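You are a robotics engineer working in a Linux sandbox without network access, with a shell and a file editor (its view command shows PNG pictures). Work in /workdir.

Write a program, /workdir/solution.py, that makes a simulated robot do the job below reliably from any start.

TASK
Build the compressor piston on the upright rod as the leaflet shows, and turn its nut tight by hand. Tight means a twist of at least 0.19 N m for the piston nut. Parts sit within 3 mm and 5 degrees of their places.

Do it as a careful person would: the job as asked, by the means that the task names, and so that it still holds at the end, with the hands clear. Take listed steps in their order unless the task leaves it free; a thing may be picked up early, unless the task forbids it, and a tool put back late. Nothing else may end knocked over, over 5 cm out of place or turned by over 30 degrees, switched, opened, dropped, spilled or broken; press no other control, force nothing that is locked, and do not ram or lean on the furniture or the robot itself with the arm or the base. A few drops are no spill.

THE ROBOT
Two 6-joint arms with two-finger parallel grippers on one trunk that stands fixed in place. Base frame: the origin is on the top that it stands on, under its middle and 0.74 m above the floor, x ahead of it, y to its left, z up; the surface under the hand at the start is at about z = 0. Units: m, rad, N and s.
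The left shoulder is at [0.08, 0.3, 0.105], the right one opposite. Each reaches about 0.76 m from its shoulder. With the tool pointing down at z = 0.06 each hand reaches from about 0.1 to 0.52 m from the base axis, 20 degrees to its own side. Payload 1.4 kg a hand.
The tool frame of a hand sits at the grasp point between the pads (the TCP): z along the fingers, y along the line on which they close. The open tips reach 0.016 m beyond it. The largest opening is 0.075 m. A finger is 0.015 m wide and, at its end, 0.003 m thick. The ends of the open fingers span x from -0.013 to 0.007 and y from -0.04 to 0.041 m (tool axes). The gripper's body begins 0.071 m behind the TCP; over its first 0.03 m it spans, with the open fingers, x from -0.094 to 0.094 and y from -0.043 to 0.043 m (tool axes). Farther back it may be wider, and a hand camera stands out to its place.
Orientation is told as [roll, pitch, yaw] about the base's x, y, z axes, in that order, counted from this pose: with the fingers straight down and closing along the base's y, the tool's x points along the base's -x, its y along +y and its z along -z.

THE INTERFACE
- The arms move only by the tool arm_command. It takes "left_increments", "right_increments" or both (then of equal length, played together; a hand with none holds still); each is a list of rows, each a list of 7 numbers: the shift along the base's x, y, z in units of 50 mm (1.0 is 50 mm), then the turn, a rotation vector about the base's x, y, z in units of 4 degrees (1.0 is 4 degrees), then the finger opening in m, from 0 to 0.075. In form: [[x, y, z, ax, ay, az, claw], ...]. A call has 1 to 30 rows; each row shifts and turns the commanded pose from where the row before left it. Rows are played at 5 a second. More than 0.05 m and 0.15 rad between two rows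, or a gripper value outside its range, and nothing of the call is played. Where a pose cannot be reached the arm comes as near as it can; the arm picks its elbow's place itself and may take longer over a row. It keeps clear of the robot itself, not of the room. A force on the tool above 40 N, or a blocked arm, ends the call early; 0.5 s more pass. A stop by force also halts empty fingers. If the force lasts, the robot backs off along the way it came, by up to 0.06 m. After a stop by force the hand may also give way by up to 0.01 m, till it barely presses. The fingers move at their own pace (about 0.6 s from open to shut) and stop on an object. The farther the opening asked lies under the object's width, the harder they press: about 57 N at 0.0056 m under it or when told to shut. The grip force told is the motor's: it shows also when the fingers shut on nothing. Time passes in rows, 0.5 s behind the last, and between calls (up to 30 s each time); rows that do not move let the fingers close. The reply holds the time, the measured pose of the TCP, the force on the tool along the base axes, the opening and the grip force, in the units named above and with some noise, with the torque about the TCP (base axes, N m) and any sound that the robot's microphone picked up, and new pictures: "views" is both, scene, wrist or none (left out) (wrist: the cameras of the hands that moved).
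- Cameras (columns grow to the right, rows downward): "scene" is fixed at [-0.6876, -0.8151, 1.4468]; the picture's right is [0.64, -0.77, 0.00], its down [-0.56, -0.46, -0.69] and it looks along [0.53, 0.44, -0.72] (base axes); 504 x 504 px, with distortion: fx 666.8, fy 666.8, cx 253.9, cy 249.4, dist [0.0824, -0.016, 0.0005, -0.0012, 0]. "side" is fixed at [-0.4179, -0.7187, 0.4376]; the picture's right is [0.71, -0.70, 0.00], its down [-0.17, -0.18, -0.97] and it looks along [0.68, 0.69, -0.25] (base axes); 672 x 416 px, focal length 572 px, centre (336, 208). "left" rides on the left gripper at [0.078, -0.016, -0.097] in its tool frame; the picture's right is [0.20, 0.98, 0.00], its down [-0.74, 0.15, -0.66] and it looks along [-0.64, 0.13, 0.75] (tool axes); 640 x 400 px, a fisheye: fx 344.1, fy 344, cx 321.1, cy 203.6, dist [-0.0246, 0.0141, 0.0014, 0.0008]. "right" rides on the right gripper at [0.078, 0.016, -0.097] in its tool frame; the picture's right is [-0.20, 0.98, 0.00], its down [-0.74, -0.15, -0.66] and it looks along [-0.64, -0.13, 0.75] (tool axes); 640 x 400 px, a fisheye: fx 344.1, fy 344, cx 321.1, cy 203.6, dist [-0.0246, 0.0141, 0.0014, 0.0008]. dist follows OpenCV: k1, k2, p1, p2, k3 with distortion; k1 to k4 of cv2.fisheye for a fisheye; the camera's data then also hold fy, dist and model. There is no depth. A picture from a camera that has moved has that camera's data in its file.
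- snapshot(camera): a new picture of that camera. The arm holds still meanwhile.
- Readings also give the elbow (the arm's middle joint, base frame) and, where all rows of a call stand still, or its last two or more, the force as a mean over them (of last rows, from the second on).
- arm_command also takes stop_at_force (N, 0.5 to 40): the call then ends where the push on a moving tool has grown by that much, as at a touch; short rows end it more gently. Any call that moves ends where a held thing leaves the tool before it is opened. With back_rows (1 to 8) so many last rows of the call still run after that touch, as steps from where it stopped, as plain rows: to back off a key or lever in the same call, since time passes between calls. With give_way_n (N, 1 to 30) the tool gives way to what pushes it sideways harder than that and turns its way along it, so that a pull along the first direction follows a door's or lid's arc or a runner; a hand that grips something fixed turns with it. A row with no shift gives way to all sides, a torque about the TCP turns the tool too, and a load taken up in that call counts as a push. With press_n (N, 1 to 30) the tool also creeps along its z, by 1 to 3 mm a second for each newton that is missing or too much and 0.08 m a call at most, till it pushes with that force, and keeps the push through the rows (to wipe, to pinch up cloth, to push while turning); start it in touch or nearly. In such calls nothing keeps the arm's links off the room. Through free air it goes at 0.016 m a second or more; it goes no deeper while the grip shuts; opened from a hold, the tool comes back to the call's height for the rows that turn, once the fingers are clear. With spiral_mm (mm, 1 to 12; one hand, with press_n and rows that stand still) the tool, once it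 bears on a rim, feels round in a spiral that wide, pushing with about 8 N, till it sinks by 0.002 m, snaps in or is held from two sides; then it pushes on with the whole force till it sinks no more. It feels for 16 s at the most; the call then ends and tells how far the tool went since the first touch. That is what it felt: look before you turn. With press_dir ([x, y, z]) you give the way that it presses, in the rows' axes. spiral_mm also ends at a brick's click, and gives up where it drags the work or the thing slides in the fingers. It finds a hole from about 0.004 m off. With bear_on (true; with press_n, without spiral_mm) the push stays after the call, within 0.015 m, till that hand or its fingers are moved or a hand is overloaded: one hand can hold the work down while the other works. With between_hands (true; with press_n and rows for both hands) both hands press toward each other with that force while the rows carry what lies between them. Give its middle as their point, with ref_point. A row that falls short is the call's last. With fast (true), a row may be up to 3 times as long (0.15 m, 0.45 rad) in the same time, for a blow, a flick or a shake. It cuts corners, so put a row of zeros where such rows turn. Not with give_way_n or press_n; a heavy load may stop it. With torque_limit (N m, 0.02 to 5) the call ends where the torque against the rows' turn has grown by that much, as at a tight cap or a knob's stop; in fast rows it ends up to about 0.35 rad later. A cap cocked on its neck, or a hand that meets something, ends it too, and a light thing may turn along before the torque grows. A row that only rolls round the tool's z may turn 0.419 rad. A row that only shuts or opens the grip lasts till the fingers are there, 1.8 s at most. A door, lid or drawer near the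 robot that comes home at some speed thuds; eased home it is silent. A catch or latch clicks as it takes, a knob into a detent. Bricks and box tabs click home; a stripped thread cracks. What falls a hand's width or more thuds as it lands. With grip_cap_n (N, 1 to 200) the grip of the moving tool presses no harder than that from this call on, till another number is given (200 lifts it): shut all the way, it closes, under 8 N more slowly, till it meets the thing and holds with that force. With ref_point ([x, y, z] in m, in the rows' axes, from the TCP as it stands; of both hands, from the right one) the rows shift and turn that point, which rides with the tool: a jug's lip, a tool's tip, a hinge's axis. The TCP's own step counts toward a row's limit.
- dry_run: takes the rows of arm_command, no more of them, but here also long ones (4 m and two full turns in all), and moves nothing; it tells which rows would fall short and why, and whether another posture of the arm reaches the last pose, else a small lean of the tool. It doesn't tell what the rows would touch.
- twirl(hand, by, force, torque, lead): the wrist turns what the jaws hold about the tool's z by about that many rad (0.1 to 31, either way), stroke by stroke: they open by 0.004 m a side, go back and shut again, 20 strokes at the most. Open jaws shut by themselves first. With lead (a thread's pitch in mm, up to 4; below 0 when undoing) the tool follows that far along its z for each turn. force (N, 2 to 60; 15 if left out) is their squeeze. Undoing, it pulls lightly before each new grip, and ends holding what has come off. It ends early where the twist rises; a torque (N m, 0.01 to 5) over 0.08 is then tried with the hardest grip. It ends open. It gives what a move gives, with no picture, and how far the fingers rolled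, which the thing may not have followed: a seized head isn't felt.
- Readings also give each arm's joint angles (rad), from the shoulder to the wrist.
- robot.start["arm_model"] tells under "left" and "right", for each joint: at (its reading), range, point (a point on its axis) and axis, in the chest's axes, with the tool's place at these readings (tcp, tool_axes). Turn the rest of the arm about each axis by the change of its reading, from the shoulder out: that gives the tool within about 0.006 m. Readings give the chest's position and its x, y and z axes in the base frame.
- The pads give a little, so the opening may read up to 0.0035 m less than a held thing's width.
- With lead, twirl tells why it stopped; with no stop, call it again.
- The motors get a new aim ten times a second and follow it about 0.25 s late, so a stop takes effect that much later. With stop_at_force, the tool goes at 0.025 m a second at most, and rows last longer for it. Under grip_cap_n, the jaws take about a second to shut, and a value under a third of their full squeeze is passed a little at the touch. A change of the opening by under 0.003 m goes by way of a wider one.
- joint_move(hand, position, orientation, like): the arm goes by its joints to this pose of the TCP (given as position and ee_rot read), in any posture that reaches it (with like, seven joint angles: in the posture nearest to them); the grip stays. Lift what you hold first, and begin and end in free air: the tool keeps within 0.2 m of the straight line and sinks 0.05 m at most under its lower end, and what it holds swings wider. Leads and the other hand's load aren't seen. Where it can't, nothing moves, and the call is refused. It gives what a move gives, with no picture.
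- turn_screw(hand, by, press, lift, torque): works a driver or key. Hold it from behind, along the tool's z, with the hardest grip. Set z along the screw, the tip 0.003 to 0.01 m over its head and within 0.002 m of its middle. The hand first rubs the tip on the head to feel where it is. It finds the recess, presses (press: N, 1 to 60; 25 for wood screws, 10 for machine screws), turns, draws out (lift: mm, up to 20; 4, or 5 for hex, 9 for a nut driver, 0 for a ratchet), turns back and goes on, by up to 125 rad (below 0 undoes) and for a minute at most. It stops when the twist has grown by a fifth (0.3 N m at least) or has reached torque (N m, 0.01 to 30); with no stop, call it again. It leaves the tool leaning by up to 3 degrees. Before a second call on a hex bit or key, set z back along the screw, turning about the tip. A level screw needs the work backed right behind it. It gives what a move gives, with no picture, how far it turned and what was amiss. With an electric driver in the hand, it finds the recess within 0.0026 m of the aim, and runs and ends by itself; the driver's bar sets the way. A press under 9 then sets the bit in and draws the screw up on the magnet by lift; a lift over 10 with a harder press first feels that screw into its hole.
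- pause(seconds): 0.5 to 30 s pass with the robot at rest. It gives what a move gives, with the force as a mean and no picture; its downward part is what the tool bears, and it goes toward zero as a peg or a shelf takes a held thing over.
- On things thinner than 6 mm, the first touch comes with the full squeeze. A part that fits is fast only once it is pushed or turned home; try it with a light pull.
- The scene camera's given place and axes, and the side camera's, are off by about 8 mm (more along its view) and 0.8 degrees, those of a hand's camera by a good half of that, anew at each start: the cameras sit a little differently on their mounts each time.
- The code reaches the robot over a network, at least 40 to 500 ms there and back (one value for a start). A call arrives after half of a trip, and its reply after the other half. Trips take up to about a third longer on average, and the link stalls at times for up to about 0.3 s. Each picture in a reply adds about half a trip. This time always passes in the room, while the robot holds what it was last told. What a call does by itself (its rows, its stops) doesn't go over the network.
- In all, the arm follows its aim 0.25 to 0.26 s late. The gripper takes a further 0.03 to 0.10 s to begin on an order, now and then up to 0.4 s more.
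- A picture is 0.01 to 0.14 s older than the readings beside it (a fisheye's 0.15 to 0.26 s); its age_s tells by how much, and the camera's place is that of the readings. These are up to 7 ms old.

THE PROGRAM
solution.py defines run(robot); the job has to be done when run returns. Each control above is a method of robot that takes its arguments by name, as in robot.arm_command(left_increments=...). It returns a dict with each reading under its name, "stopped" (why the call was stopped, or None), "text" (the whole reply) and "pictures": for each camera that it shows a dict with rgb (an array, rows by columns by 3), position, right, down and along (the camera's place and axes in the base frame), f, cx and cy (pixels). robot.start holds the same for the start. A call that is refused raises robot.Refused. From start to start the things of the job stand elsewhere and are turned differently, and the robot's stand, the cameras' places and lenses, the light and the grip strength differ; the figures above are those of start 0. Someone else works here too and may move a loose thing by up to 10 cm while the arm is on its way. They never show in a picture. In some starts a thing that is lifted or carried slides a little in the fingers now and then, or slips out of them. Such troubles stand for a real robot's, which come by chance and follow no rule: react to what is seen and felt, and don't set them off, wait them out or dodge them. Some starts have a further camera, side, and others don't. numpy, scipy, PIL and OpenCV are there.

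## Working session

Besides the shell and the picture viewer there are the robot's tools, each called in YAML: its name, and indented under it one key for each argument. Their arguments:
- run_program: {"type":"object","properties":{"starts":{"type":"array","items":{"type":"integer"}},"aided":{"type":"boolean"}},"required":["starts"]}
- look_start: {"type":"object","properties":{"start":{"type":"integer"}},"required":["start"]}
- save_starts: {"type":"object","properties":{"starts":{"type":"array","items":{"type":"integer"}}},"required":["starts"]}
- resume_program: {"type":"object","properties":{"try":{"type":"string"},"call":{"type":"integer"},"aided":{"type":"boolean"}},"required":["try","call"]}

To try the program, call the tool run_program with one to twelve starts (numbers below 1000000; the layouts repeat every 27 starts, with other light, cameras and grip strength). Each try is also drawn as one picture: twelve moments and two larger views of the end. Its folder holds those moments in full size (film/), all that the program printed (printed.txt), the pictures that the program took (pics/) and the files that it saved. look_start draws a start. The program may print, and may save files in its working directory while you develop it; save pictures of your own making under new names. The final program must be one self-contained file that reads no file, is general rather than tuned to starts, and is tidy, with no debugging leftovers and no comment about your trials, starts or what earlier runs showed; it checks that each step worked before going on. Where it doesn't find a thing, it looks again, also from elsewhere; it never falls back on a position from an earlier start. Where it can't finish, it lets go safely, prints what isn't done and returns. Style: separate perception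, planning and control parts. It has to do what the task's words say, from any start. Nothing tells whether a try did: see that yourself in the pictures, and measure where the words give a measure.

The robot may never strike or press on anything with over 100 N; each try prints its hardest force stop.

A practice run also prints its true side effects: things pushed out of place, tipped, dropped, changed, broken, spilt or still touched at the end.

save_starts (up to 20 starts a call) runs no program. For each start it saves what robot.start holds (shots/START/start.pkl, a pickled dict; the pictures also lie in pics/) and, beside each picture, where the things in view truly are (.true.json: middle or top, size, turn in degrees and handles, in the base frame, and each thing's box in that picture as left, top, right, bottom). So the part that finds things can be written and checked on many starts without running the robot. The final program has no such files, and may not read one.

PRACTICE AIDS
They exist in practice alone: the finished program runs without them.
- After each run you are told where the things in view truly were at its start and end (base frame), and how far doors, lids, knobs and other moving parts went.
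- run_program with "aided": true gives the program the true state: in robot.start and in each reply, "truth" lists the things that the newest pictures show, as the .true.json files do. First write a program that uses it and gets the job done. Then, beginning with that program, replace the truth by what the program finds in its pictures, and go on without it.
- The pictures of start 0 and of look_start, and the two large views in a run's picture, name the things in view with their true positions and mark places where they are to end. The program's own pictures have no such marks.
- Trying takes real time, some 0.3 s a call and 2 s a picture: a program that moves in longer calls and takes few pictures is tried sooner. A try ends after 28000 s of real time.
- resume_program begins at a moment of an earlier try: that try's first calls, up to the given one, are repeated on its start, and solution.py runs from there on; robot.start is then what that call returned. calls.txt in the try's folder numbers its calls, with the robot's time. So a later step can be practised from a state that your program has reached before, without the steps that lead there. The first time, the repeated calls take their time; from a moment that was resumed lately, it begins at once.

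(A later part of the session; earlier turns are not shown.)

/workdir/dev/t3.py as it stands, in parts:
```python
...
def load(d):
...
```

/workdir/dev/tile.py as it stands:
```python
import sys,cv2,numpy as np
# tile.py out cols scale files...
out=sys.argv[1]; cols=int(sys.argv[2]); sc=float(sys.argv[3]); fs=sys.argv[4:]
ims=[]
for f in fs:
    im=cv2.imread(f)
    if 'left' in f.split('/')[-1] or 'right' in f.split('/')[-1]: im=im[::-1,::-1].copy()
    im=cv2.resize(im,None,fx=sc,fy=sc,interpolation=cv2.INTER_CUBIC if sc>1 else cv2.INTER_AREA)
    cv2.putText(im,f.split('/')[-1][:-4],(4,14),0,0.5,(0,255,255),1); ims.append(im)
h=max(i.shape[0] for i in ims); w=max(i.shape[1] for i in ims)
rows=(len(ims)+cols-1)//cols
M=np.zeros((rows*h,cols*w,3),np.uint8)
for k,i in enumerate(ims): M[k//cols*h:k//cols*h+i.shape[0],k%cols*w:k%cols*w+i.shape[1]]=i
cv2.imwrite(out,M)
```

```bash
cd /workdir && cat src/d_estimation.py src/e_planning.py
```

```text
# =============================================================================================
# Estimation
# =============================================================================================

@dataclass(eq=False)
class Thing:
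    """Something that stands on the table: a part, or the fixture (kind None)."""
    kind: Kind
    place: np.ndarray
    yaw: float = 0.0
    present: bool = True

    @property
    def pose(self):
        return pose(self.place, rotation(self.yaw * UP))


@dataclass(eq=False)
class Sighting:
    """A fit of a thing (or of a part stacked lift above it), kept in the camera's own frame."""
    view: View
    thing: Thing
    seen_as: np.ndarray
    rows: np.ndarray
    rest: np.ndarray
    lift: float
    round: bool
    weight: float = 1.0

    @classmethod
    def of(cls, view, thing, fit, lift=0.0):
        rows, rest = fit.rows @ np.kron(np.eye(2), view.camera[:3, :3]), fit.rest
        is_round = thing.kind is not None or lift > 0
        if thing.kind is NUT:
            spin = fit.rows[:, 3:] @ fit.pose[:3, 2]
            apart = np.eye(6) - np.outer(spin, spin) / (spin @ spin + 1e-9)
            rows, rest = apart @ rows, apart @ rest
        return cls(view, thing, inverse(view.camera) @ fit.pose, rows, rest, lift, is_round)

    def misfit(self):
        """The weighed error of the present estimate, and how it changes with a step of the thing."""
        seen, expected = self.view.camera @ self.seen_as, shifted(self.thing.pose, self.lift * UP)
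        turn = np.cross(seen[:3, 2], UP) if self.round else wrapped(rotation_vector(expected[:3, :3] @ seen[:3, :3].T), np.pi)
        rows = self.rows @ np.kron(np.eye(2), self.view.camera[:3, :3].T)
        return rows @ np.r_[expected[:3, 3] - seen[:3, 3], turn] - self.rest, rows * [1, 1, 1, 1, 1, not self.round]


class ArmEstimate:
    """What is known of one arm's errors: its stand, its camera's mount, and true minus read joint angles.

    The joint errors are a smooth random function of the posture, pinned down at each view.
    """
    SPREAD = np.array([0.0007] * 3 + [0.002] * 3 + [0.007] * 3 + [0.015, 0.015, 0.002])
    OFFSET, BEND, BEND_RANGE, LOCAL, LOCAL_RANGE, PLAY = 0.03, 0.005, 1.2, 0.0012, 0.25, 0.0015

    def __init__(self, chain, mount):
        self.chain, self.fitted_mount = chain, mount
        self.rigid = np.zeros(12)
        self.views, self.errors, self.weights = [], np.zeros((0, 6)), np.zeros((0, 6))

    @property
    def mount(self):
        return nudged(self.fitted_mount, self.rigid[:6])

    @property
    def stand(self):
        return nudged(pose(self.chain.base), self.rigid[6:]) @ pose(-self.chain.base)

    @property
    def postures(self):
        return np.reshape([view.joints for view in self.views], (-1, 6))

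    def likeness(self, q):
        squares = ((q[..., None, :] - self.postures) ** 2).sum(-1)
        return (self.OFFSET ** 2 + self.BEND ** 2 * np.exp(-0.5 * squares / self.BEND_RANGE ** 2)
                + self.LOCAL ** 2 * np.exp(-0.5 * squares / self.LOCAL_RANGE ** 2))

    def precision(self):
        return np.linalg.inv(self.likeness(self.postures) + self.PLAY ** 2 * np.eye(len(self.views)))

    def error(self, q):
        return self.likeness(q) @ self.weights

    def linkage(self, true_joints):
        """The true pose of the tool, with the joints' points and axes."""
        tool, points, axes = self.chain.forward(true_joints)
        return self.stand @ tool, apply(self.stand, points), axes @ self.stand[:3, :3].T

    def true_tool(self, q):
        return self.linkage(q + self.error(q))[0]

    def solve(self, tool, q=None):
        """The joint readings that put the tool truly at a pose, and their room within the limits."""
        true_joints, room = self.chain.solve(inverse(self.stand) @ tool, q)
        q = true_joints - self.error(true_joints - self.error(true_joints))
        return q, np.where(room > -1.0, self.chain.room(q), -1.0)

    def add(self, view):
        view.camera = self.true_tool(view.joints) @ self.mount
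        self.errors = np.vstack([self.errors, self.error(view.joints)])
        self.views.append(view)
        self.weights = self.precision() @ self.errors

    def place_cameras(self):
        """Sets the camera's pose in every view, and gives the linkage at each."""
        self.weights = self.precision() @ self.errors
        linkages = dict(zip(self.views, zip(*self.linkage(self.postures + self.errors))))
        for view, (tool, _, _) in linkages.items():
            view.camera = tool @ self.mount
        return linkages


def lever(axes, arm):
    """How a step given in these axes moves a pose that lies an arm's length from its centre."""
    effect = np.kron(np.eye(2), axes)
    effect[:3, 3:] = np.cross(axes.T, arm).T
    return effect


class World:
    """The things and the arms' errors, adjusted together to agree with all sightings."""

    def __init__(self, arms):
        self.arms, self.sightings = arms, []
        self.fixture, self.parts, self.stack = None, [], []
        self.leaflet_distance = np.ones(TABLE_GRID.shape[:2])

    def adjust(self, rounds=2):
        things = list(dict.fromkeys(sighting.thing for sighting in self.sightings))
        sizes = [(thing, 3) for thing in things]
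        for arm in self.arms.values():
            sizes += [(arm, 12)] + [(view, 6) for view in arm.views]
        ends = np.cumsum([size for _, size in sizes])
        slots = {key: np.arange(end - size, end) for (key, size), end in zip(sizes, ends)}
        for remaining in range(rounds, 0, -1):
            H, g = np.eye(ends[-1]), np.zeros(ends[-1])
            linkage = {}
            for arm in self.arms.values():
                linkage.update(arm.place_cameras())
                own = slots[arm][-1] + 1 + np.arange(arm.errors.size)
                H[np.ix_(own, own)] += np.kron(arm.precision(), np.eye(6))
                g[own] -= arm.weights.ravel()
                H[slots[arm], slots[arm]] += arm.SPREAD ** -2
                g[slots[arm]] -= arm.rigid / arm.SPREAD ** 2
            for sighting in self.sightings:
                view, thing = sighting.view, sighting.thing
                (tool, points, axes), centre = linkage[view], thing.place + sighting.lift * UP
                error, rows = sighting.misfit()
                arm = self.arms[view.side]
                moves = [lever(tool[:3, :3], centre - view.camera[:3, 3]), lever(np.eye(3), centre - arm.chain.base),
                         Chain.jacobian(points, axes, centre)]
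                J = np.hstack([rows[:, [0, 1, 5]], -rows @ np.hstack(moves)])
                used = np.r_[slots[thing], slots[arm], slots[view]]
                sighting.weight = 1.0 / (1.0 + error @ error / (30.0 * 6 ** (remaining - 1)))
                H[np.ix_(used, used)] += sighting.weight * J.T @ J
                g[used] -= sighting.weight * J.T @ error
            step = np.linalg.solve(H, g)
            for thing in things:
                thing.place = thing.place + np.r_[step[slots[thing][:2]], 0.0]
                thing.yaw += step[slots[thing][2]]
            for arm in self.arms.values():
                arm.rigid += step[slots[arm]]
                arm.errors += np.reshape([step[slots[view]] for view in arm.views], (-1, 6))
        for arm in self.arms.values():
            arm.place_cameras()

    def loose_parts(self, kind=None):
        return [part for part in self.parts if part.present and kind in (None, part.kind)]

    def blockers(self, view, thing=None, besides=None):
        """The known shapes that may stand between a camera and a thing."""
        shapes = [(part.kind.solids, part.pose) for part in self.loose_parts() if part is not thing]
        if thing is not None:
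            sight = (thing.place - view.camera[:3, 3])[:2]
            shapes = [(solids, T) for solids, T in shapes if (T[:2, 3] - thing.place[:2]) @ sight < 0
                      and np.linalg.norm(T[:3, 3] - thing.place) < 0.15]
        if self.fixture:
            shapes += [(FIXTURE[:6], self.fixture.pose)] * (thing is not self.fixture or besides is not None)
            shapes += [(kind.solids, shifted(self.fixture.pose, lift * UP))
                       for i, (kind, lift) in enumerate(self.stack) if i != besides]
        return shapes

    def sight_known(self, view, reach=4.0, extra_blockers=()):
        """Fits each known thing where the view should show it. Gives the things that were found."""
        found = []
        for thing in [self.fixture] * bool(self.fixture) + self.loose_parts():
            offset = inverse(view.camera)[:3] @ np.r_[thing.place + 0.05 * UP * (thing is self.fixture), 1.0]
            if np.linalg.norm(offset) > 0.45 or offset[2] < 0.4 * np.linalg.norm(offset):
                continue
            blockers = self.blockers(view, thing) + list(extra_blockers)
            fit = fit_shape(view, thing.kind.solids if thing.kind else FIXTURE, thing.pose,
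                            [0.004] * 3 + [0.01, 0.01, 0.1 if thing.kind else 0.01], reach, blockers)
            if not fit or fit.support < 0.7 or fit.seen < (0.6 if thing.kind else 0.2):
                continue
            if thing.kind:
                tint, contrast = silhouette(view, thing.kind, fit.pose, blockers)
                if contrast < 0.5 or colour_gap(thing.kind, tint) > 4.0:
                    continue
                thing.yaw = np.arctan2(fit.pose[1, 0], fit.pose[0, 0])
            self.sightings.append(Sighting.of(view, thing, fit))
            found.append(thing)
        return found

    def discover(self, views):
        """Finds the fixture and the parts in views, calibrating the arms on the way."""
        fresh = []
        for view in views:
            fit = None if self.fixture and self.stack else find_fixture(view)
            if fit:
                self.fixture = self.fixture or Thing(None, fit.pose[:3, 3] * [1, 1, 0], np.arctan2(fit.pose[1, 0], fit.pose[0, 0]))
                self.sightings.append(Sighting.of(view, self.fixture, fit))
            for kind, fit in find_parts(view):
                thing = Thing(kind, fit.pose[:3, 3] * [1, 1, 0], np.arctan2(fit.pose[1, 0], fit.pose[0, 0]))
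                fresh.append(Sighting.of(view, thing, fit))
        self.sightings += fresh
        self.adjust(5)
        for sighting in sorted(fresh, key=lambda s: np.linalg.norm(s.seen_as[:3, 3])):
            thing = sighting.thing
            same = [part for part in self.loose_parts(thing.kind) if np.linalg.norm(part.place - thing.place) < 0.035]
            if same:
                sighting.thing = same[0]
            else:
                self.parts.append(thing)
        self.adjust(4)
        self.sightings = [sighting for sighting in self.sightings if sighting.view not in views]
        for view in views:
            self.sight_known(view)
        self.adjust(3)


# =============================================================================================
# Planning
# =============================================================================================

def finger_balls(side, opening):
    """Points on both fingers, as rows of x, y, z and radius in the tool frame."""
    rows = []
    for z in np.linspace(TIP[2], -0.058, 7):
        thick = np.interp(z, [-0.05, -0.012, TIP[2]], [0.025, 0.0075, 0.003])
        far = np.interp(z, [-0.06, -0.042, TIP[2]], [-0.075, -0.049, -0.008])
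        rows += [(x, sign * (opening / 2 + y), z, 0.0) for sign in (1, -1)
                 for x, y in ((TIP[0], 0.0), (TIP[0], thick), (far / 2, thick), (far, thick / 2))]
    return np.array(rows) * [1, SIDES[side], 1, 1]


def body_balls(side):
    """Balls that fill the gripper's body, its wrist and its camera."""
    rows = [(x, y, -0.068, 0.008) for x in np.linspace(-0.087, -0.001, 9) for y in np.linspace(-0.036, 0.036, 7)]
    rows += [(x, y, -0.083, 0.018) for x in (-0.077, -0.044, -0.011) for y in (-0.026, 0.0, 0.026)]
    rows += [(-0.044, 0.0, z, 0.033) for z in (-0.12, -0.15, -0.18)]
    rows += [(0.078, -0.016, -0.097, 0.018), (0.05, -0.016, -0.112, 0.012), (0.022, -0.012, -0.125, 0.012)]
    return np.array(rows) * [1, SIDES[side], 1, 1]


def link_balls(points):
    """Balls along the upper arm and the forearm, from the points on the joints' axes."""
    shares = np.linspace(0.0, 1.0, 7)[:, None]
    upper, fore = (points[..., None, i, :] * (1 - shares) + points[..., None, i + 1, :] * shares for i in (1, 2))
    centres = np.concatenate([upper, fore, points[..., 4:5, :]], -2)
    return np.concatenate([centres, np.full(centres.shape[:-1] + (1,), 0.04)], -1)


def placed(T, balls):
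    centres = apply(T, balls[:, :3])
    return np.concatenate([centres, np.broadcast_to(balls[:, 3:], centres.shape[:-1] + (1,))], -1)


def gap_between(balls, others):
    apart = np.linalg.norm(balls[..., :, None, :3] - others[..., None, :, :3], axis=-1)
    return (apart - balls[..., :, None, 3] - others[..., None, :, 3]).min((-1, -2))


def gap_to_column(balls, across, top):
    """The least gap between balls and a column, given their level distance from its wall."""
    above = balls[..., 2] - top
    outside = np.hypot(np.maximum(across, 0.0), np.maximum(above, 0.0))
    return (outside + np.minimum(np.maximum(across, above), 0.0) - balls[..., 3]).min(-1)


class Scene:
    """The obstacles for one arm: all that is known on the table, and the other arm where it stands."""
    LEAFLET_HEIGHT, BOUNDS = 0.27, 0.04

    def __init__(self, world, side, other_joints, without=None):
        self.world, self.side, self.arm = world, side, world.arms[side]
        other_side = next(name for name in SIDES if name != side)
        tool, points, _ = world.arms[other_side].linkage(other_joints)
        self.other = np.vstack([link_balls(points), placed(tool, body_balls(other_side)[63:]),
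                                placed(tool, finger_balls(other_side, OPEN)[::6] + [0, 0, 0, 0.015])])
        self.columns = [(np.zeros(3), 0.06, 0.12), (np.array([-0.04, 0.0, 0.0]), 0.05, 0.7)]
        self.columns += [(arm.chain.base, 0.06, 0.04) for arm in world.arms.values()]
        self.columns += [(part.place, part.kind.radius, part.kind.height) for part in world.loose_parts() if part is not without]
        if world.fixture:
            self.columns += [(world.fixture.place, radius, top) for radius, top in
                             ((0.026 if world.stack else 0.016, world.stack_top), (0.007, SHOULDER), (0.0055, ROD_TOP))]

    def gap_to_things(self, balls):
        gaps = [gap_to_column(balls, np.linalg.norm(balls[..., :2] - place[:2], axis=-1) - radius, top)
                for place, radius, top in self.columns]
        if self.world.fixture:
            local = np.abs(apply(inverse(self.world.fixture.pose), balls[..., :3])[..., :2])
            for box in (PLATE, (BLOCK[0] + 0.008, *BLOCK[1:])):
                beyond = local - box[:2]
                across = np.linalg.norm(np.maximum(beyond, 0.0), axis=-1) + np.minimum(beyond.max(-1), 0.0)
                gaps.append(gap_to_column(balls, across, box[2]))
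        cells = np.clip(np.round((balls[..., :2] - TABLE_GRID[0, 0, :2]) / CELL).astype(int), 0, np.array(TABLE_GRID.shape[:2]) - 1)
        gaps.append(gap_to_column(balls, self.world.leaflet_distance[cells[..., 0], cells[..., 1]], self.LEAFLET_HEIGHT))
        return np.min(gaps, 0)

    def clearance(self, q, opening=None, load=None):
        """The least gap around the arm in each posture. With no opening, the fingers are left out."""
        tool, points, _ = self.arm.linkage(q + self.arm.error(q))
        body, links = placed(tool, body_balls(self.side)), link_balls(points)
        gaps = [(body[..., 2] - body[..., 3]).min(-1), self.gap_to_things(links[..., 3:, :]) - 0.01,
                gap_between(links, self.other) - 0.02]
        hand, coarse = body, body[..., 63:, :]
        if opening is not None:
            fingers = placed(tool, finger_balls(self.side, opening))
            hand, coarse = np.concatenate([hand, fingers], -2), np.concatenate([coarse, fingers[..., ::3, :]], -2)
        if load is not None:
            held = placed(tool, load)
            hand, coarse = np.concatenate([hand, held], -2), np.concatenate([coarse, held], -2)
        trunk = np.array([[*self.arm.chain.base[:2], z, 0.045] for z in (0.03, 0.07)])
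        gaps += [self.gap_to_things(hand), gap_between(coarse, self.other) - 0.02,
                 gap_between(coarse, trunk) - 0.005, gap_between(coarse, links[..., :5, :]) - 0.005]
        return np.minimum(np.min(gaps, 0), self.BOUNDS)
```

```bash
cd /workdir && cat dev/build.py dev/off.py dev/t3.py dev/t10.py; ls runs runs/005_start0; cat dev/exp2.py | head -150
```

```text
import glob,sys
src=''.join(open(f).read() for f in sorted(glob.glob('/workdir/src/*.py')))
tail=''.join(open(f).read() for f in sys.argv[1:])
open('/workdir/solution.py','w').write(src.rstrip('\n')+'\n'+('\n\n'+tail if tail else ''))
import sys,pickle,glob,time; sys.path.insert(0,'/workdir')
from solution import *
np.set_printoptions(precision=2,suppress=True,linewidth=200)
def tool_of(r,s): return pose(r[s+'_position'],Rotation.from_euler('xyz',r[s+'_ee_rot']).as_matrix()@FINGERS_DOWN)
def cam_of(p): return pose(p['position'],Rotation.from_matrix(np.array([p['right'],p['down'],p['along']]).T).as_matrix())
def draw(view,items,sc=1.5):
    im=cv2.resize(view.rgb[:,:,::-1],None,fx=sc,fy=sc,interpolation=cv2.INTER_CUBIC)
    for solids,T,col in items:
        for u in view.project(visible_edges(view,solids,T)[0]): 
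            x,y=np.round((u+.5)*sc-.5).astype(int); im[y,x]=col
    return np.ascontiguousarray(im[::-1,::-1])
from off import *
def load(d):
    L=pickle.load(open(d+'/log.pkl','rb')); arms={}; views=[]
    for s in SIDES:
        lens=Lens(L[0]['pictures'][s]); told=inverse(tool_of(L[0],s))@cam_of(L[0]['pictures'][s]); ch=Chain(L[0]['arm_model'][s],pose(L[0]['chest position']))
        V=[View(s,lens,r['pictures'][s]['rgb'],ch.solve(tool_of(r,s),np.array(r[s+'_joint angles'])[ch.used])[0],r[s+'_width']) for r in L]
        mount,sup=fit_mount(V,told); arms[s]=ArmEstimate(ch,mount)
        for v in V: arms[s].add(v); v.develop(v.camera,mount)
        views+=V
    return L,World(arms),views
def report(d,L,w):
    truth={tuple(t['centre']):t for r in L for t in r['truth'] if t['name']!='leaflet'}
    TP=np.array([k[:2] for k in truth]); TN=[t['name'] for t in truth.values()]; XY=[];E=[];bad=[];cnt=np.zeros(len(TP),int)
    for p in w.parts:
        e=np.linalg.norm(TP-p.place[:2],axis=1); j=e.argmin(); n=sum(s.thing is p for s in w.sightings)
        if e[j]<0.03 and TN[j]==p.kind.name: E.append(p.place[:2]-TP[j]); cnt[j]+=n; XY.append(TP[j])
        else: bad.append((p.kind.name,p.place[:2],n))
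    E=np.array(E)*1000; XY=np.array(XY); XY-=XY.mean(0); tq=XY[:,::-1]*[-1,1]; sc=(E*XY).sum()/(XY**2).sum(); E=E-tq*(E*tq).sum()/(tq**2).sum(); print('scale %.1f'%sc,end=' '); chi=np.array([(s.misfit()[0]**2).sum() for s in w.sightings])
    print(d[9:],cnt,'mean',E.mean(0),'sd',E.std(0),'fix',w.fixture.place[:2]*1000,sum(s.thing is w.fixture for s in w.sightings),'chi',np.percentile(chi,[50,90]),bad)
if __name__=='__main__':
  for d in sorted(glob.glob('runs/006_start*'))[int(sys.argv[1])::2]:
    t0=time.time(); L,w,views=load(d); w.discover(views); report(d,L,w)
    tr=[t for t in {tuple(t['centre']):t for r in L for t in r['truth'] if t['name']!='leaflet'}.values()]
    off=np.median([min((p.place-t['centre'] for t in tr),key=np.linalg.norm) for p in w.parts],0)*[1,1,0]
    for v in views:
        for t in tr:
            k=[k for k in KINDS if k.name==t['name']][0]; P=np.array(t['centre'])*[1,1,0]+off; o=P-v.camera[:3,3]
            if np.linalg.norm(o)>.5 or o@v.camera[:3,2]<.5*np.linalg.norm(o): continue
            f=fit_on_table(v,k,P,5,[(FIXTURE[:6],w.fixture.pose)])
            if f and f.seen>.7 and np.linalg.norm(f.pose[:3,3]-P)<.015:
                tint,con=silhouette(v,k,f.pose); print('OBS',k.name.replace(' ','_'),d[9:],v.side,0,'%.3f %.2f %.2f %.2f'%(np.linalg.norm(o),f.support,f.seen,con),'%.2f %.2f %.2f'%tuple(tint))
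    for v in views: v.tint=v.tint.astype(np.float16); v.tones=None; v.foreign=None; v.tint=None; v.clear=None; v.lens=None; v.rgb=None
    pickle.dump(w,open('dev/w_%s.pkl'%d[9:],'wb'))
from off import *
import re
L=pickle.load(open('shots/0/start.pkl','rb')); arms={s:ArmEstimate(Chain(L['arm_model'][s],pose(L['chest position'])),np.eye(4)) for s in SIDES}
w=World(arms); S=Scene(w,'left',arms['right'].chain.home)
for lean,dy,z,t in pickle.load(open('runs/006_start0/dry.pkl','rb')):
    m=re.search(r'\(row (\d+): (.{14})',t)
    if not m or 'arm would' not in m.group(2): continue
    n=int(m.group(1)); T=pose([[0.42-0.01*(k-1),.3,z] for k in (n-3,n-2,n-1,n)],attitude(dy,lean)); q,room=arms['left'].solve(T)
    print(lean,dy,z,n,S.clearance(q,OPEN)*1000,room[-1].round(2))
runs:
002_start1
003_start0
004_start0
005_start0
006_start0
006_start1
006_start10
006_start11
006_start12
006_start14
006_start17
006_start2
006_start3
006_start4
006_start5
006_start8
007_start0
007_start1
007_start2

runs/005_start0:
calls.txt
film
film.png
log.pkl
pics
printed.txt
solution.py
def both(robot,arms,poses,views='wrist',hold=1):
    rows=[]
    n=max(len(a.rows(p,R,0.075,step=0.04,ang=0.14)) for a,(p,R) in zip(arms,poses))
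    kw={}
    for a,(p,R) in zip(arms,poses):
        d=np.array(p)-a.cp; rv=Rot.from_matrix(R@a.cR.T).as_rotvec()
        kw[a.side+'_increments']=[[float(v) for v in (*(d/n/0.05),*(np.degrees(rv)/n/4),0.075)]]*n+[[0,0,0,0,0,0,0.075]]*hold
        a.cp=np.array(p); a.cR=R
    r=robot.arm_command(views=views,**kw); LOG.append(dict(r,side='both'))
    for a in arms: a.r=r
    print([l for l in r['text'].split('\n') if 'reach' in l],r['stopped'],[np.round((a.p-a.cp)*1000) for a in arms])
def run(robot):
    LOG.append(dict(robot.start,side='start'))
    L=Arm(robot,'left'); Rr=Arm(robot,'right')
    for az,r,z,lean,dy in [(0.3,0.3,0.17,0.2,0),(0.4,0.19,0.16,0,0.1),(-0.15,0.17,0.14,-0.05,0),(-0.7,0.17,0.16,0.05,0),(-1.1,0.17,0.15,0,-0.5),(-0.75,0.22,0.24,0.4,0),(-0.2,0.3,0.22,0.35,0),(0.2,0.36,0.08,0.6,0)]:
        both(robot,(L,Rr),[([0.06+r*np.cos(az),sg*(0.3+r*np.sin(az)),z],ori(sg*(az+dy),lean)) for sg in (1,-1)])
    if abs(robot.start['pictures']['scene']['position'][0]+0.6876)<0.001:
        out=[]
        for lean in (0,0.3,0.6,0.73):
          for dy in (0,0.5,1.0,-0.5):
            for z in (0.02,0.08,0.2):
                rows=L.rows([0.42,0.3,z],ori(dy,lean),0.075,step=1,ang=3)
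                rows+=[[-0.2,0,0,0,0,0,0.075]]*29
                t=robot.dry_run(left_increments=[[float(v) for v in r] for r in rows])
                out.append((lean,dy,z,t['text']))
        pickle.dump(out,open('dry.pkl','wb')); print(t); print(out[20])
    save()
```

View /workdir/start0/pics/000_scene.png

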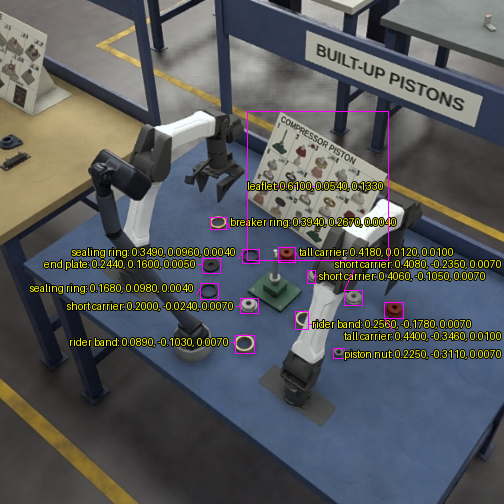

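```bash
cd /workdir && ls runs/005_start0/pics | grep png | tr '\n' ' '; cat runs/005_start0/calls.txt | cut -c1-150 | head -70; cat dev/exp3.py dev/base.py | cut -c1-220
```

```text
000_left.png 000_right.png 000_scene.png 000_side.png 006_left.png 012_left.png 015_left.png 021_left.png 022_right.png 035_right.png 036_left.png 039_right.png 042_right.png 048_right.png 051_right.png 056_right.png 057_left.png 071_left.png 072_right.png 074_left.png 077_right.png 083_right.png 085_right.png 090_right.png 091_left.png 102_left.png 103_right.png 106_left.png 109_left.png 115_left.png 118_left.png 122_left.png 123_right.png 134_right.png 135_left.png 137_right.png 1 1.8 s arm_command
2 3.6 s arm_command
3 6.0 s arm_command
4 8.8 s arm_command
5 10.7 s arm_command
6 11.8 s arm_command
7 13.3 s arm_command
8 14.2 s arm_command
9 15.0 s arm_command
10 16.0 s arm_command
11 18.2 s arm_command
12 20.3 s arm_command
13 22.0 s arm_command
14 23.0 s arm_command
15 23.8 s arm_command
16 24.7 s arm_command
17 24.8 s snapshot
18 25.0 s snapshot
19 26.7 s arm_command
20 28.3 s arm_command
21 29.9 s arm_command
22 31.6 s arm_command
23 33.2 s arm_command
24 34.8 s arm_command
25 36.5 s arm_command
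26 37.9 s arm_command
27 39.3 s arm_command
28 40.6 s arm_command
29 40.7 s snapshot
30 42.0 s arm_command
31 43.7 s arm_command
32 43.9 s snapshot
33 45.4 s arm_command
34 47.0 s arm_command
35 48.8 s arm_command
36 49.7 s arm_command
37 51.2 s arm_command
38 52.0 s arm_command
39 52.9 s arm_command
40 53.9 s arm_command
41 55.8 s arm_command
42 56.7 s arm_command
43 59.0 s arm_command
44 60.1 s arm_command
45 60.9 s arm_command
46 61.0 s snapshot
47 61.3 s snapshot
48 63.0 s arm_command
49 64.6 s arm_command
50 66.2 s arm_command
51 67.9 s arm_command
52 69.5 s arm_command
53 71.5 s arm_command
54 73.1 s arm_command
55 74.7 s arm_command
56 76.3 s arm_command
57 77.5 s arm_command
58 77.7 s snapshot
59 79.1 s arm_command
60 80.7 s arm_command
61 80.9 s snapshot
62 83.2 s arm_command
63 85.0 s arm_command
64 85.9 s arm_command
65 87.3 s arm_command
66 88.2 s arm_command
67 89.0 s arm_command
68 90.0 s arm_command
69 92.2 s arm_command
70 94.2 s arm_command
IDX=[0,1,3,4,5,6]
def send(robot,arms,poses,w=0.075,hold=0,step=0.04,**k):
    n=max(len(a.rows(p,R,w,step=step,ang=0.14)) for a,(p,R) in zip(arms,poses)); kw={}
    for a,(p,R) in zip(arms,poses):
        d=np.array(p)-a.cp; rv=Rot.from_matrix(R@a.cR.T).as_rotvec()
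        kw[a.side+'_increments']=[[float(v) for v in (*(d/n/0.05),*(np.degrees(rv)/n/4),w)]]*n+[[0,0,0,0,0,0,w]]*hold
        a.cp=np.array(p); a.cR=R
    r=robot.arm_command(**kw,**k); LOG.append(dict(r,side='both',cmd=[(a.cp,a.cR) for a in arms]))
    for a in arms: a.r=r
    return r
def run(robot):
    LOG.append(dict(robot.start,side='start'))
    arms=(Arm(robot,'left'),Arm(robot,'right')); K=[Kin(robot.start['arm_model'][a.side]) for a in arms]
    for az,lean,z in ((-0.3,-0.1,0.13),(-0.1,0.05,0.15)):
        P=[([0.06+0.2*np.cos(az),sg*(0.3+0.2*np.sin(az)),z+0.01],ori(sg*az,lean)) for sg in (1,-1)]
        send(robot,arms,P)
        for w in (0.075,0.06,0.045,0.03,0.015): send(robot,arms,P,w,hold=2,views='wrist')
    P=[([0.40,sg*0.3,0.2],ori(0,0.6)) for sg in (1,-1)]
    send(robot,arms,P)
    Q=[k.ik(np.array(p),R) for k,(p,R) in zip(K,P)]
    seq=list(range(3,40,3))+list(range(36,-10,-3))+[0,10,20,30,20,10,0,-10,30,-10,50,45,40,35,30,60,20,25,30,35,40]
    for s in seq:
        send(robot,arms,[k.fk(q+s/1000*np.array([1,-1,1,-1,1,1])) for k,q in zip(K,Q)]); LOG[-1]['s']=s
    save()
import numpy as np, pickle, time
from scipy.spatial.transform import Rotation as Rot
np.set_printoptions(precision=4,suppress=True,linewidth=200)
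R0=np.diag([-1.,1,-1])
def rpy(r,p,y): return Rot.from_euler('xyz',[r,p,y]).as_matrix()@R0
def ori(yaw,lean): return rpy(0,-lean,yaw)
LOG=[]
def save(): pickle.dump(LOG,open('log.pkl','wb'))
class Arm:
    def __init__(s,robot,side):
        s.robot=robot; s.side=side; s.r=robot.start
        s.cp=s.p.copy(); s.cR=s.R.copy(); s.w=s.r[side+'_width']; s.w=min(0.075,s.w)
        s.base=np.array([0.06,0.3 if side=='left' else -0.3])
    @property
    def p(s): return np.array(s.r[s.side+'_position'])
    @property
    def R(s): return rpy(*s.r[s.side+'_ee_rot'])
    def az(s,p): return np.arctan2(p[1]-s.base[1],p[0]-s.base[0])
    def rows(s,p,R,w,step=0.03,ang=0.12,hold=0):
        d=np.array(p)-s.cp; rv=Rot.from_matrix(R@s.cR.T).as_rotvec()
        n=max(1,int(np.ceil(max(np.linalg.norm(d)/step,np.linalg.norm(rv)/ang))))
        return [[*(d/n/0.05),*(np.degrees(rv)/n/4),w]]*n+[[0,0,0,0,0,0,w]]*hold
    def go(s,p=None,R=None,w=None,step=0.03,hold=0,tag='',**kw):
        p=s.cp if p is None else np.array(p,float); R=s.cR if R is None else R; w=s.w if w is None else w
        rows=[[float(v) for v in r] for r in s.rows(p,R,w,step,hold=hold)]
        for i in range(0,len(rows),30):
            k=dict(kw)
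            if i+30<len(rows): k.pop('views',None)
            s.r=s.robot.arm_command(**{s.side+'_increments':rows[i:i+30]},**k)
        s.cp=p; s.cR=R; s.w=w
        e=np.degrees(Rot.from_matrix(s.R@R.T).as_rotvec())
        extra=[l for l in s.r['text'].split('\n') if not l.startswith(('time_s','left_','right_','chest','left joints','right joints'))]
        print(len(LOG),tag,s.side[0],'t',s.r['time_s'],'cmd',np.round(p,4),'err',np.round((s.p-p)*1000,1),'rot',np.round(e,2),'F',s.r[s.side+'_force'],'T',s.r[s.side+'_wrist_torque'],'w',s.r[s.side+'_width'],s.r[s.side+'
        LOG.append(dict(s.r,side=s.side,cp=p,cR=R,tag=tag))
        if s.r['stopped'] or any('reach' in l for l in extra): s.cp=s.p.copy(); s.cR=s.R.copy()
        return s.r
    def snap(s,tag=''):
        r=s.robot.snapshot(camera=s.side); LOG.append(dict(r,side=s.side,cp=s.cp,cR=s.cR,tag=tag)); return r
```

```bash
cd /workdir && python dev/tile.py dev/t.png 3 0.8 runs/005_start0/pics/{006_left,012_left,015_left,021_left,057_left,071_left,074_left,102_left,109_left}.png; head -c 2500 runs/005_start0/printed.txt; python - <<'E'
import pickle
L=pickle.load(open('/workdir/runs/005_start0/log.pkl','rb'))
print(L[13].keys()); print(L[13]['text'])
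E
```

```text
1  l t 1.8 cmd [0.38 0.3  0.15] err [ 0.4 -0.5 -0.9] rot [ 0.    0.29 -0.17] F [0.3, -0.2, -1.0] T [-0.01, 0.0, 0.03] w 0.075 0.0  
2  r t 3.6 cmd [ 0.38 -0.3   0.15] err [0.5 0.2 0.5] rot [0.19 0.17 0.13] F [1.0, 1.2, 1.6] T [-0.04, 0.03, -0.01] w 0.0751 0.1  
3  r t 6.0 cmd [ 0.1964 -0.1553  0.1589] err [-1.   1.7  0.9] rot [0.12 0.06 0.09] F [-0.1, -0.2, -1.7] T [0.06, -0.04, -0.02] w 0.0751 0.1  
     tip [ 0.197  -0.1448  0.141 ] e [-1.   1.7  1. ] [0.1 0.1 0.1]
4  l t 8.8 cmd [0.4122 0.0191 0.2289] err [1.2 0.3 1.5] rot [ 0.05 -0.24  0.5 ] F [-1.6, 2.3, -1.8] T [-0.02, 0.01, 0.01] w 0.075 0.1  
     tip [0.4185 0.013  0.2115] e [1.3 0.3 1.5] [ 0.  -0.2  0.5]
5  l t 10.7 cmd [0.4139 0.0178 0.0658] err [-0.8  0.8  3.7] rot [ 0.12 -0.29  0.46] F [-0.1, -0.2, 1.2] T [0.04, 0.08, 0.02] w 0.075 0.0  
6 fix l t 11.8 cmd [0.4145 0.017  0.0622] err [-0.4 -0.4  2.9] rot [ 0.03 -0.23  0.06] F [-2.2, 1.2, -0.1] T [-0.05, -0.02, 0.0] w 0.075 0.1  
     tip [0.4174 0.0114 0.0463] e [ 0.2 -1.3 -0.7] [-0.1 -0.  -0.3]
7  l t 13.3 cmd [0.4142 0.0176 0.0307] err [-1.2 -0.5  3.2] rot [-0.02 -0.05 -0.22] F [0.6, 0.4, 0.1] T [-0.02, 0.02, -0.03] w 0.075 0.0  
8 fix l t 14.2 cmd [0.4153 0.0181 0.0275] err [-0.3 -0.6  2.9] rot [-0.17 -0.2  -0.02] F [0.6, 0.2, 0.2] T [-0.01, 0.0, 0.01] w 0.075 0.1  
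9 fix l t 15.0 cmd [0.4145 0.0182 0.0278] err [-0.1 -1.2  2.7] rot [-0.21 -0.3   0.01] F [0.9, -0.2, 1.0] T [-0.01, -0.05, 0.0] w 0.075 0.2  
     tip [0.4175 0.012  0.0118] e [ 0.3 -0.6 -0.2] [-0.1 -0.1  0.1]
10  l t 16.0 cmd [0.4145 0.0182 0.0278] err [-0.1 -1.2  2.7] rot [-0.21 -0.3   0.01] F [-0.2, 0.8, -0.3] T [0.03, 0.01, -0.04] w 0.075 0.1  
11 close l t 18.2 cmd [0.4145 0.0182 0.0278] err [-0.3 -1.2  2.7] rot [-0.18 -0.18 -0.2 ] F [0.1, 0.2, -0.1] T [0.0, 0.01, 0.0] w 0.0389 56.8  
  closed at [ 0.0097 -0.5966 11.8084]
12  l t 20.3 cmd [0.4122 0.0191 0.2289] err [-1.5  2.6 -1.9] rot [ 0.38  0.37 -0.32] F [-1.5, 0.5, -1.8] T [-0.06, -0.04, -0.02] w 0.0389 56.9  
     tip [0.4156 0.0153 0.2081] e [-1.6  2.7 -1.9] [ 0.4  0.4 -0.3]
[('tall carrier', [0.415, 0.016, 0.207], 1, -158.0, [0.196, 0.217])]
13  l t 22.0 cmd [ 0.2815 -0.042   0.2256] err [ 0.7  0.4 -5.3] rot [ 0.72  0.77 -0.26] F [0.2, -0.9, 0.0] T [0.03, 0.02, 0.03] w 0.0389 57.4  
     tip [ 0.2847 -0.0489  0.2013] e [ 0.4  0.6 -5.5] [ 0.7  0.8 -0.3]
14  l t 23.0 cmd [ 0.2816 -0.0422  0.2087] err [ 0.1  0.8 -4.4] rot [ 0.67  0.74 -0.2 ] F [0.5, -0.7, 0.6] T [0.01, 0.0, 0.0] w 0.0389 56.8  
15 fix l t 23.8 cmd [ 0.28dict_keys(['stopped', 'text', 'time_s', 'left_position', 'left_ee_rot', 'left_force', 'left_wrist_torque', 'left_width', 'left_grasp_force', 'left_joint angles', 'left_elbow', 'right_position', 'right_ee_rot', 'right_force', 'right_wrist_torque', 'right_width', 'right_grasp_force', 'right_joint angles', 'right_elbow', "left joints allow a turn about the tool's z of", 'chest position', 'chest axes', 'truth', 'pictures', 'side', 'cp', 'cR', 'tag'])
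time_s: 22.0
left_position: [0.2822, -0.0416, 0.2203]
left_ee_rot: [-0.03, -0.712, -0.942]
left_force: [0.2, -0.9, 0.0]
left_wrist_torque: [0.03, 0.02, 0.03]
left_width: 0.0389
left_grasp_force: 57.4
left_joint angles: [0.991, 0.073, 0.0, 1.487, 0.871, 1.574, 0.037]
left_elbow: [0.0833, 0.2645, 0.3687]
right_position: [0.1952, -0.1534, 0.16]
right_ee_rot: [-0.019, -0.573, 0.867]
right_force: [0.4, -0.9, -0.4]
right_wrist_torque: [0.01, -0.01, 0.03]
right_width: 0.0751
right_grasp_force: 0.1
right_joint angles: [0.833, -0.635, 0.0, 2.173, 1.031, 1.571, -0.03]
right_elbow: [-0.0311, -0.4007, 0.316]
left joints allow a turn about the tool's z of: [2.094, -2.094]
chest position: [-0.0001, 0.0001, 0.105]
chest axes: [[1.0, 0.0, 0.0], [0.0, 1.0, 0.0], [0.0, 0.0, 1.0]]
```

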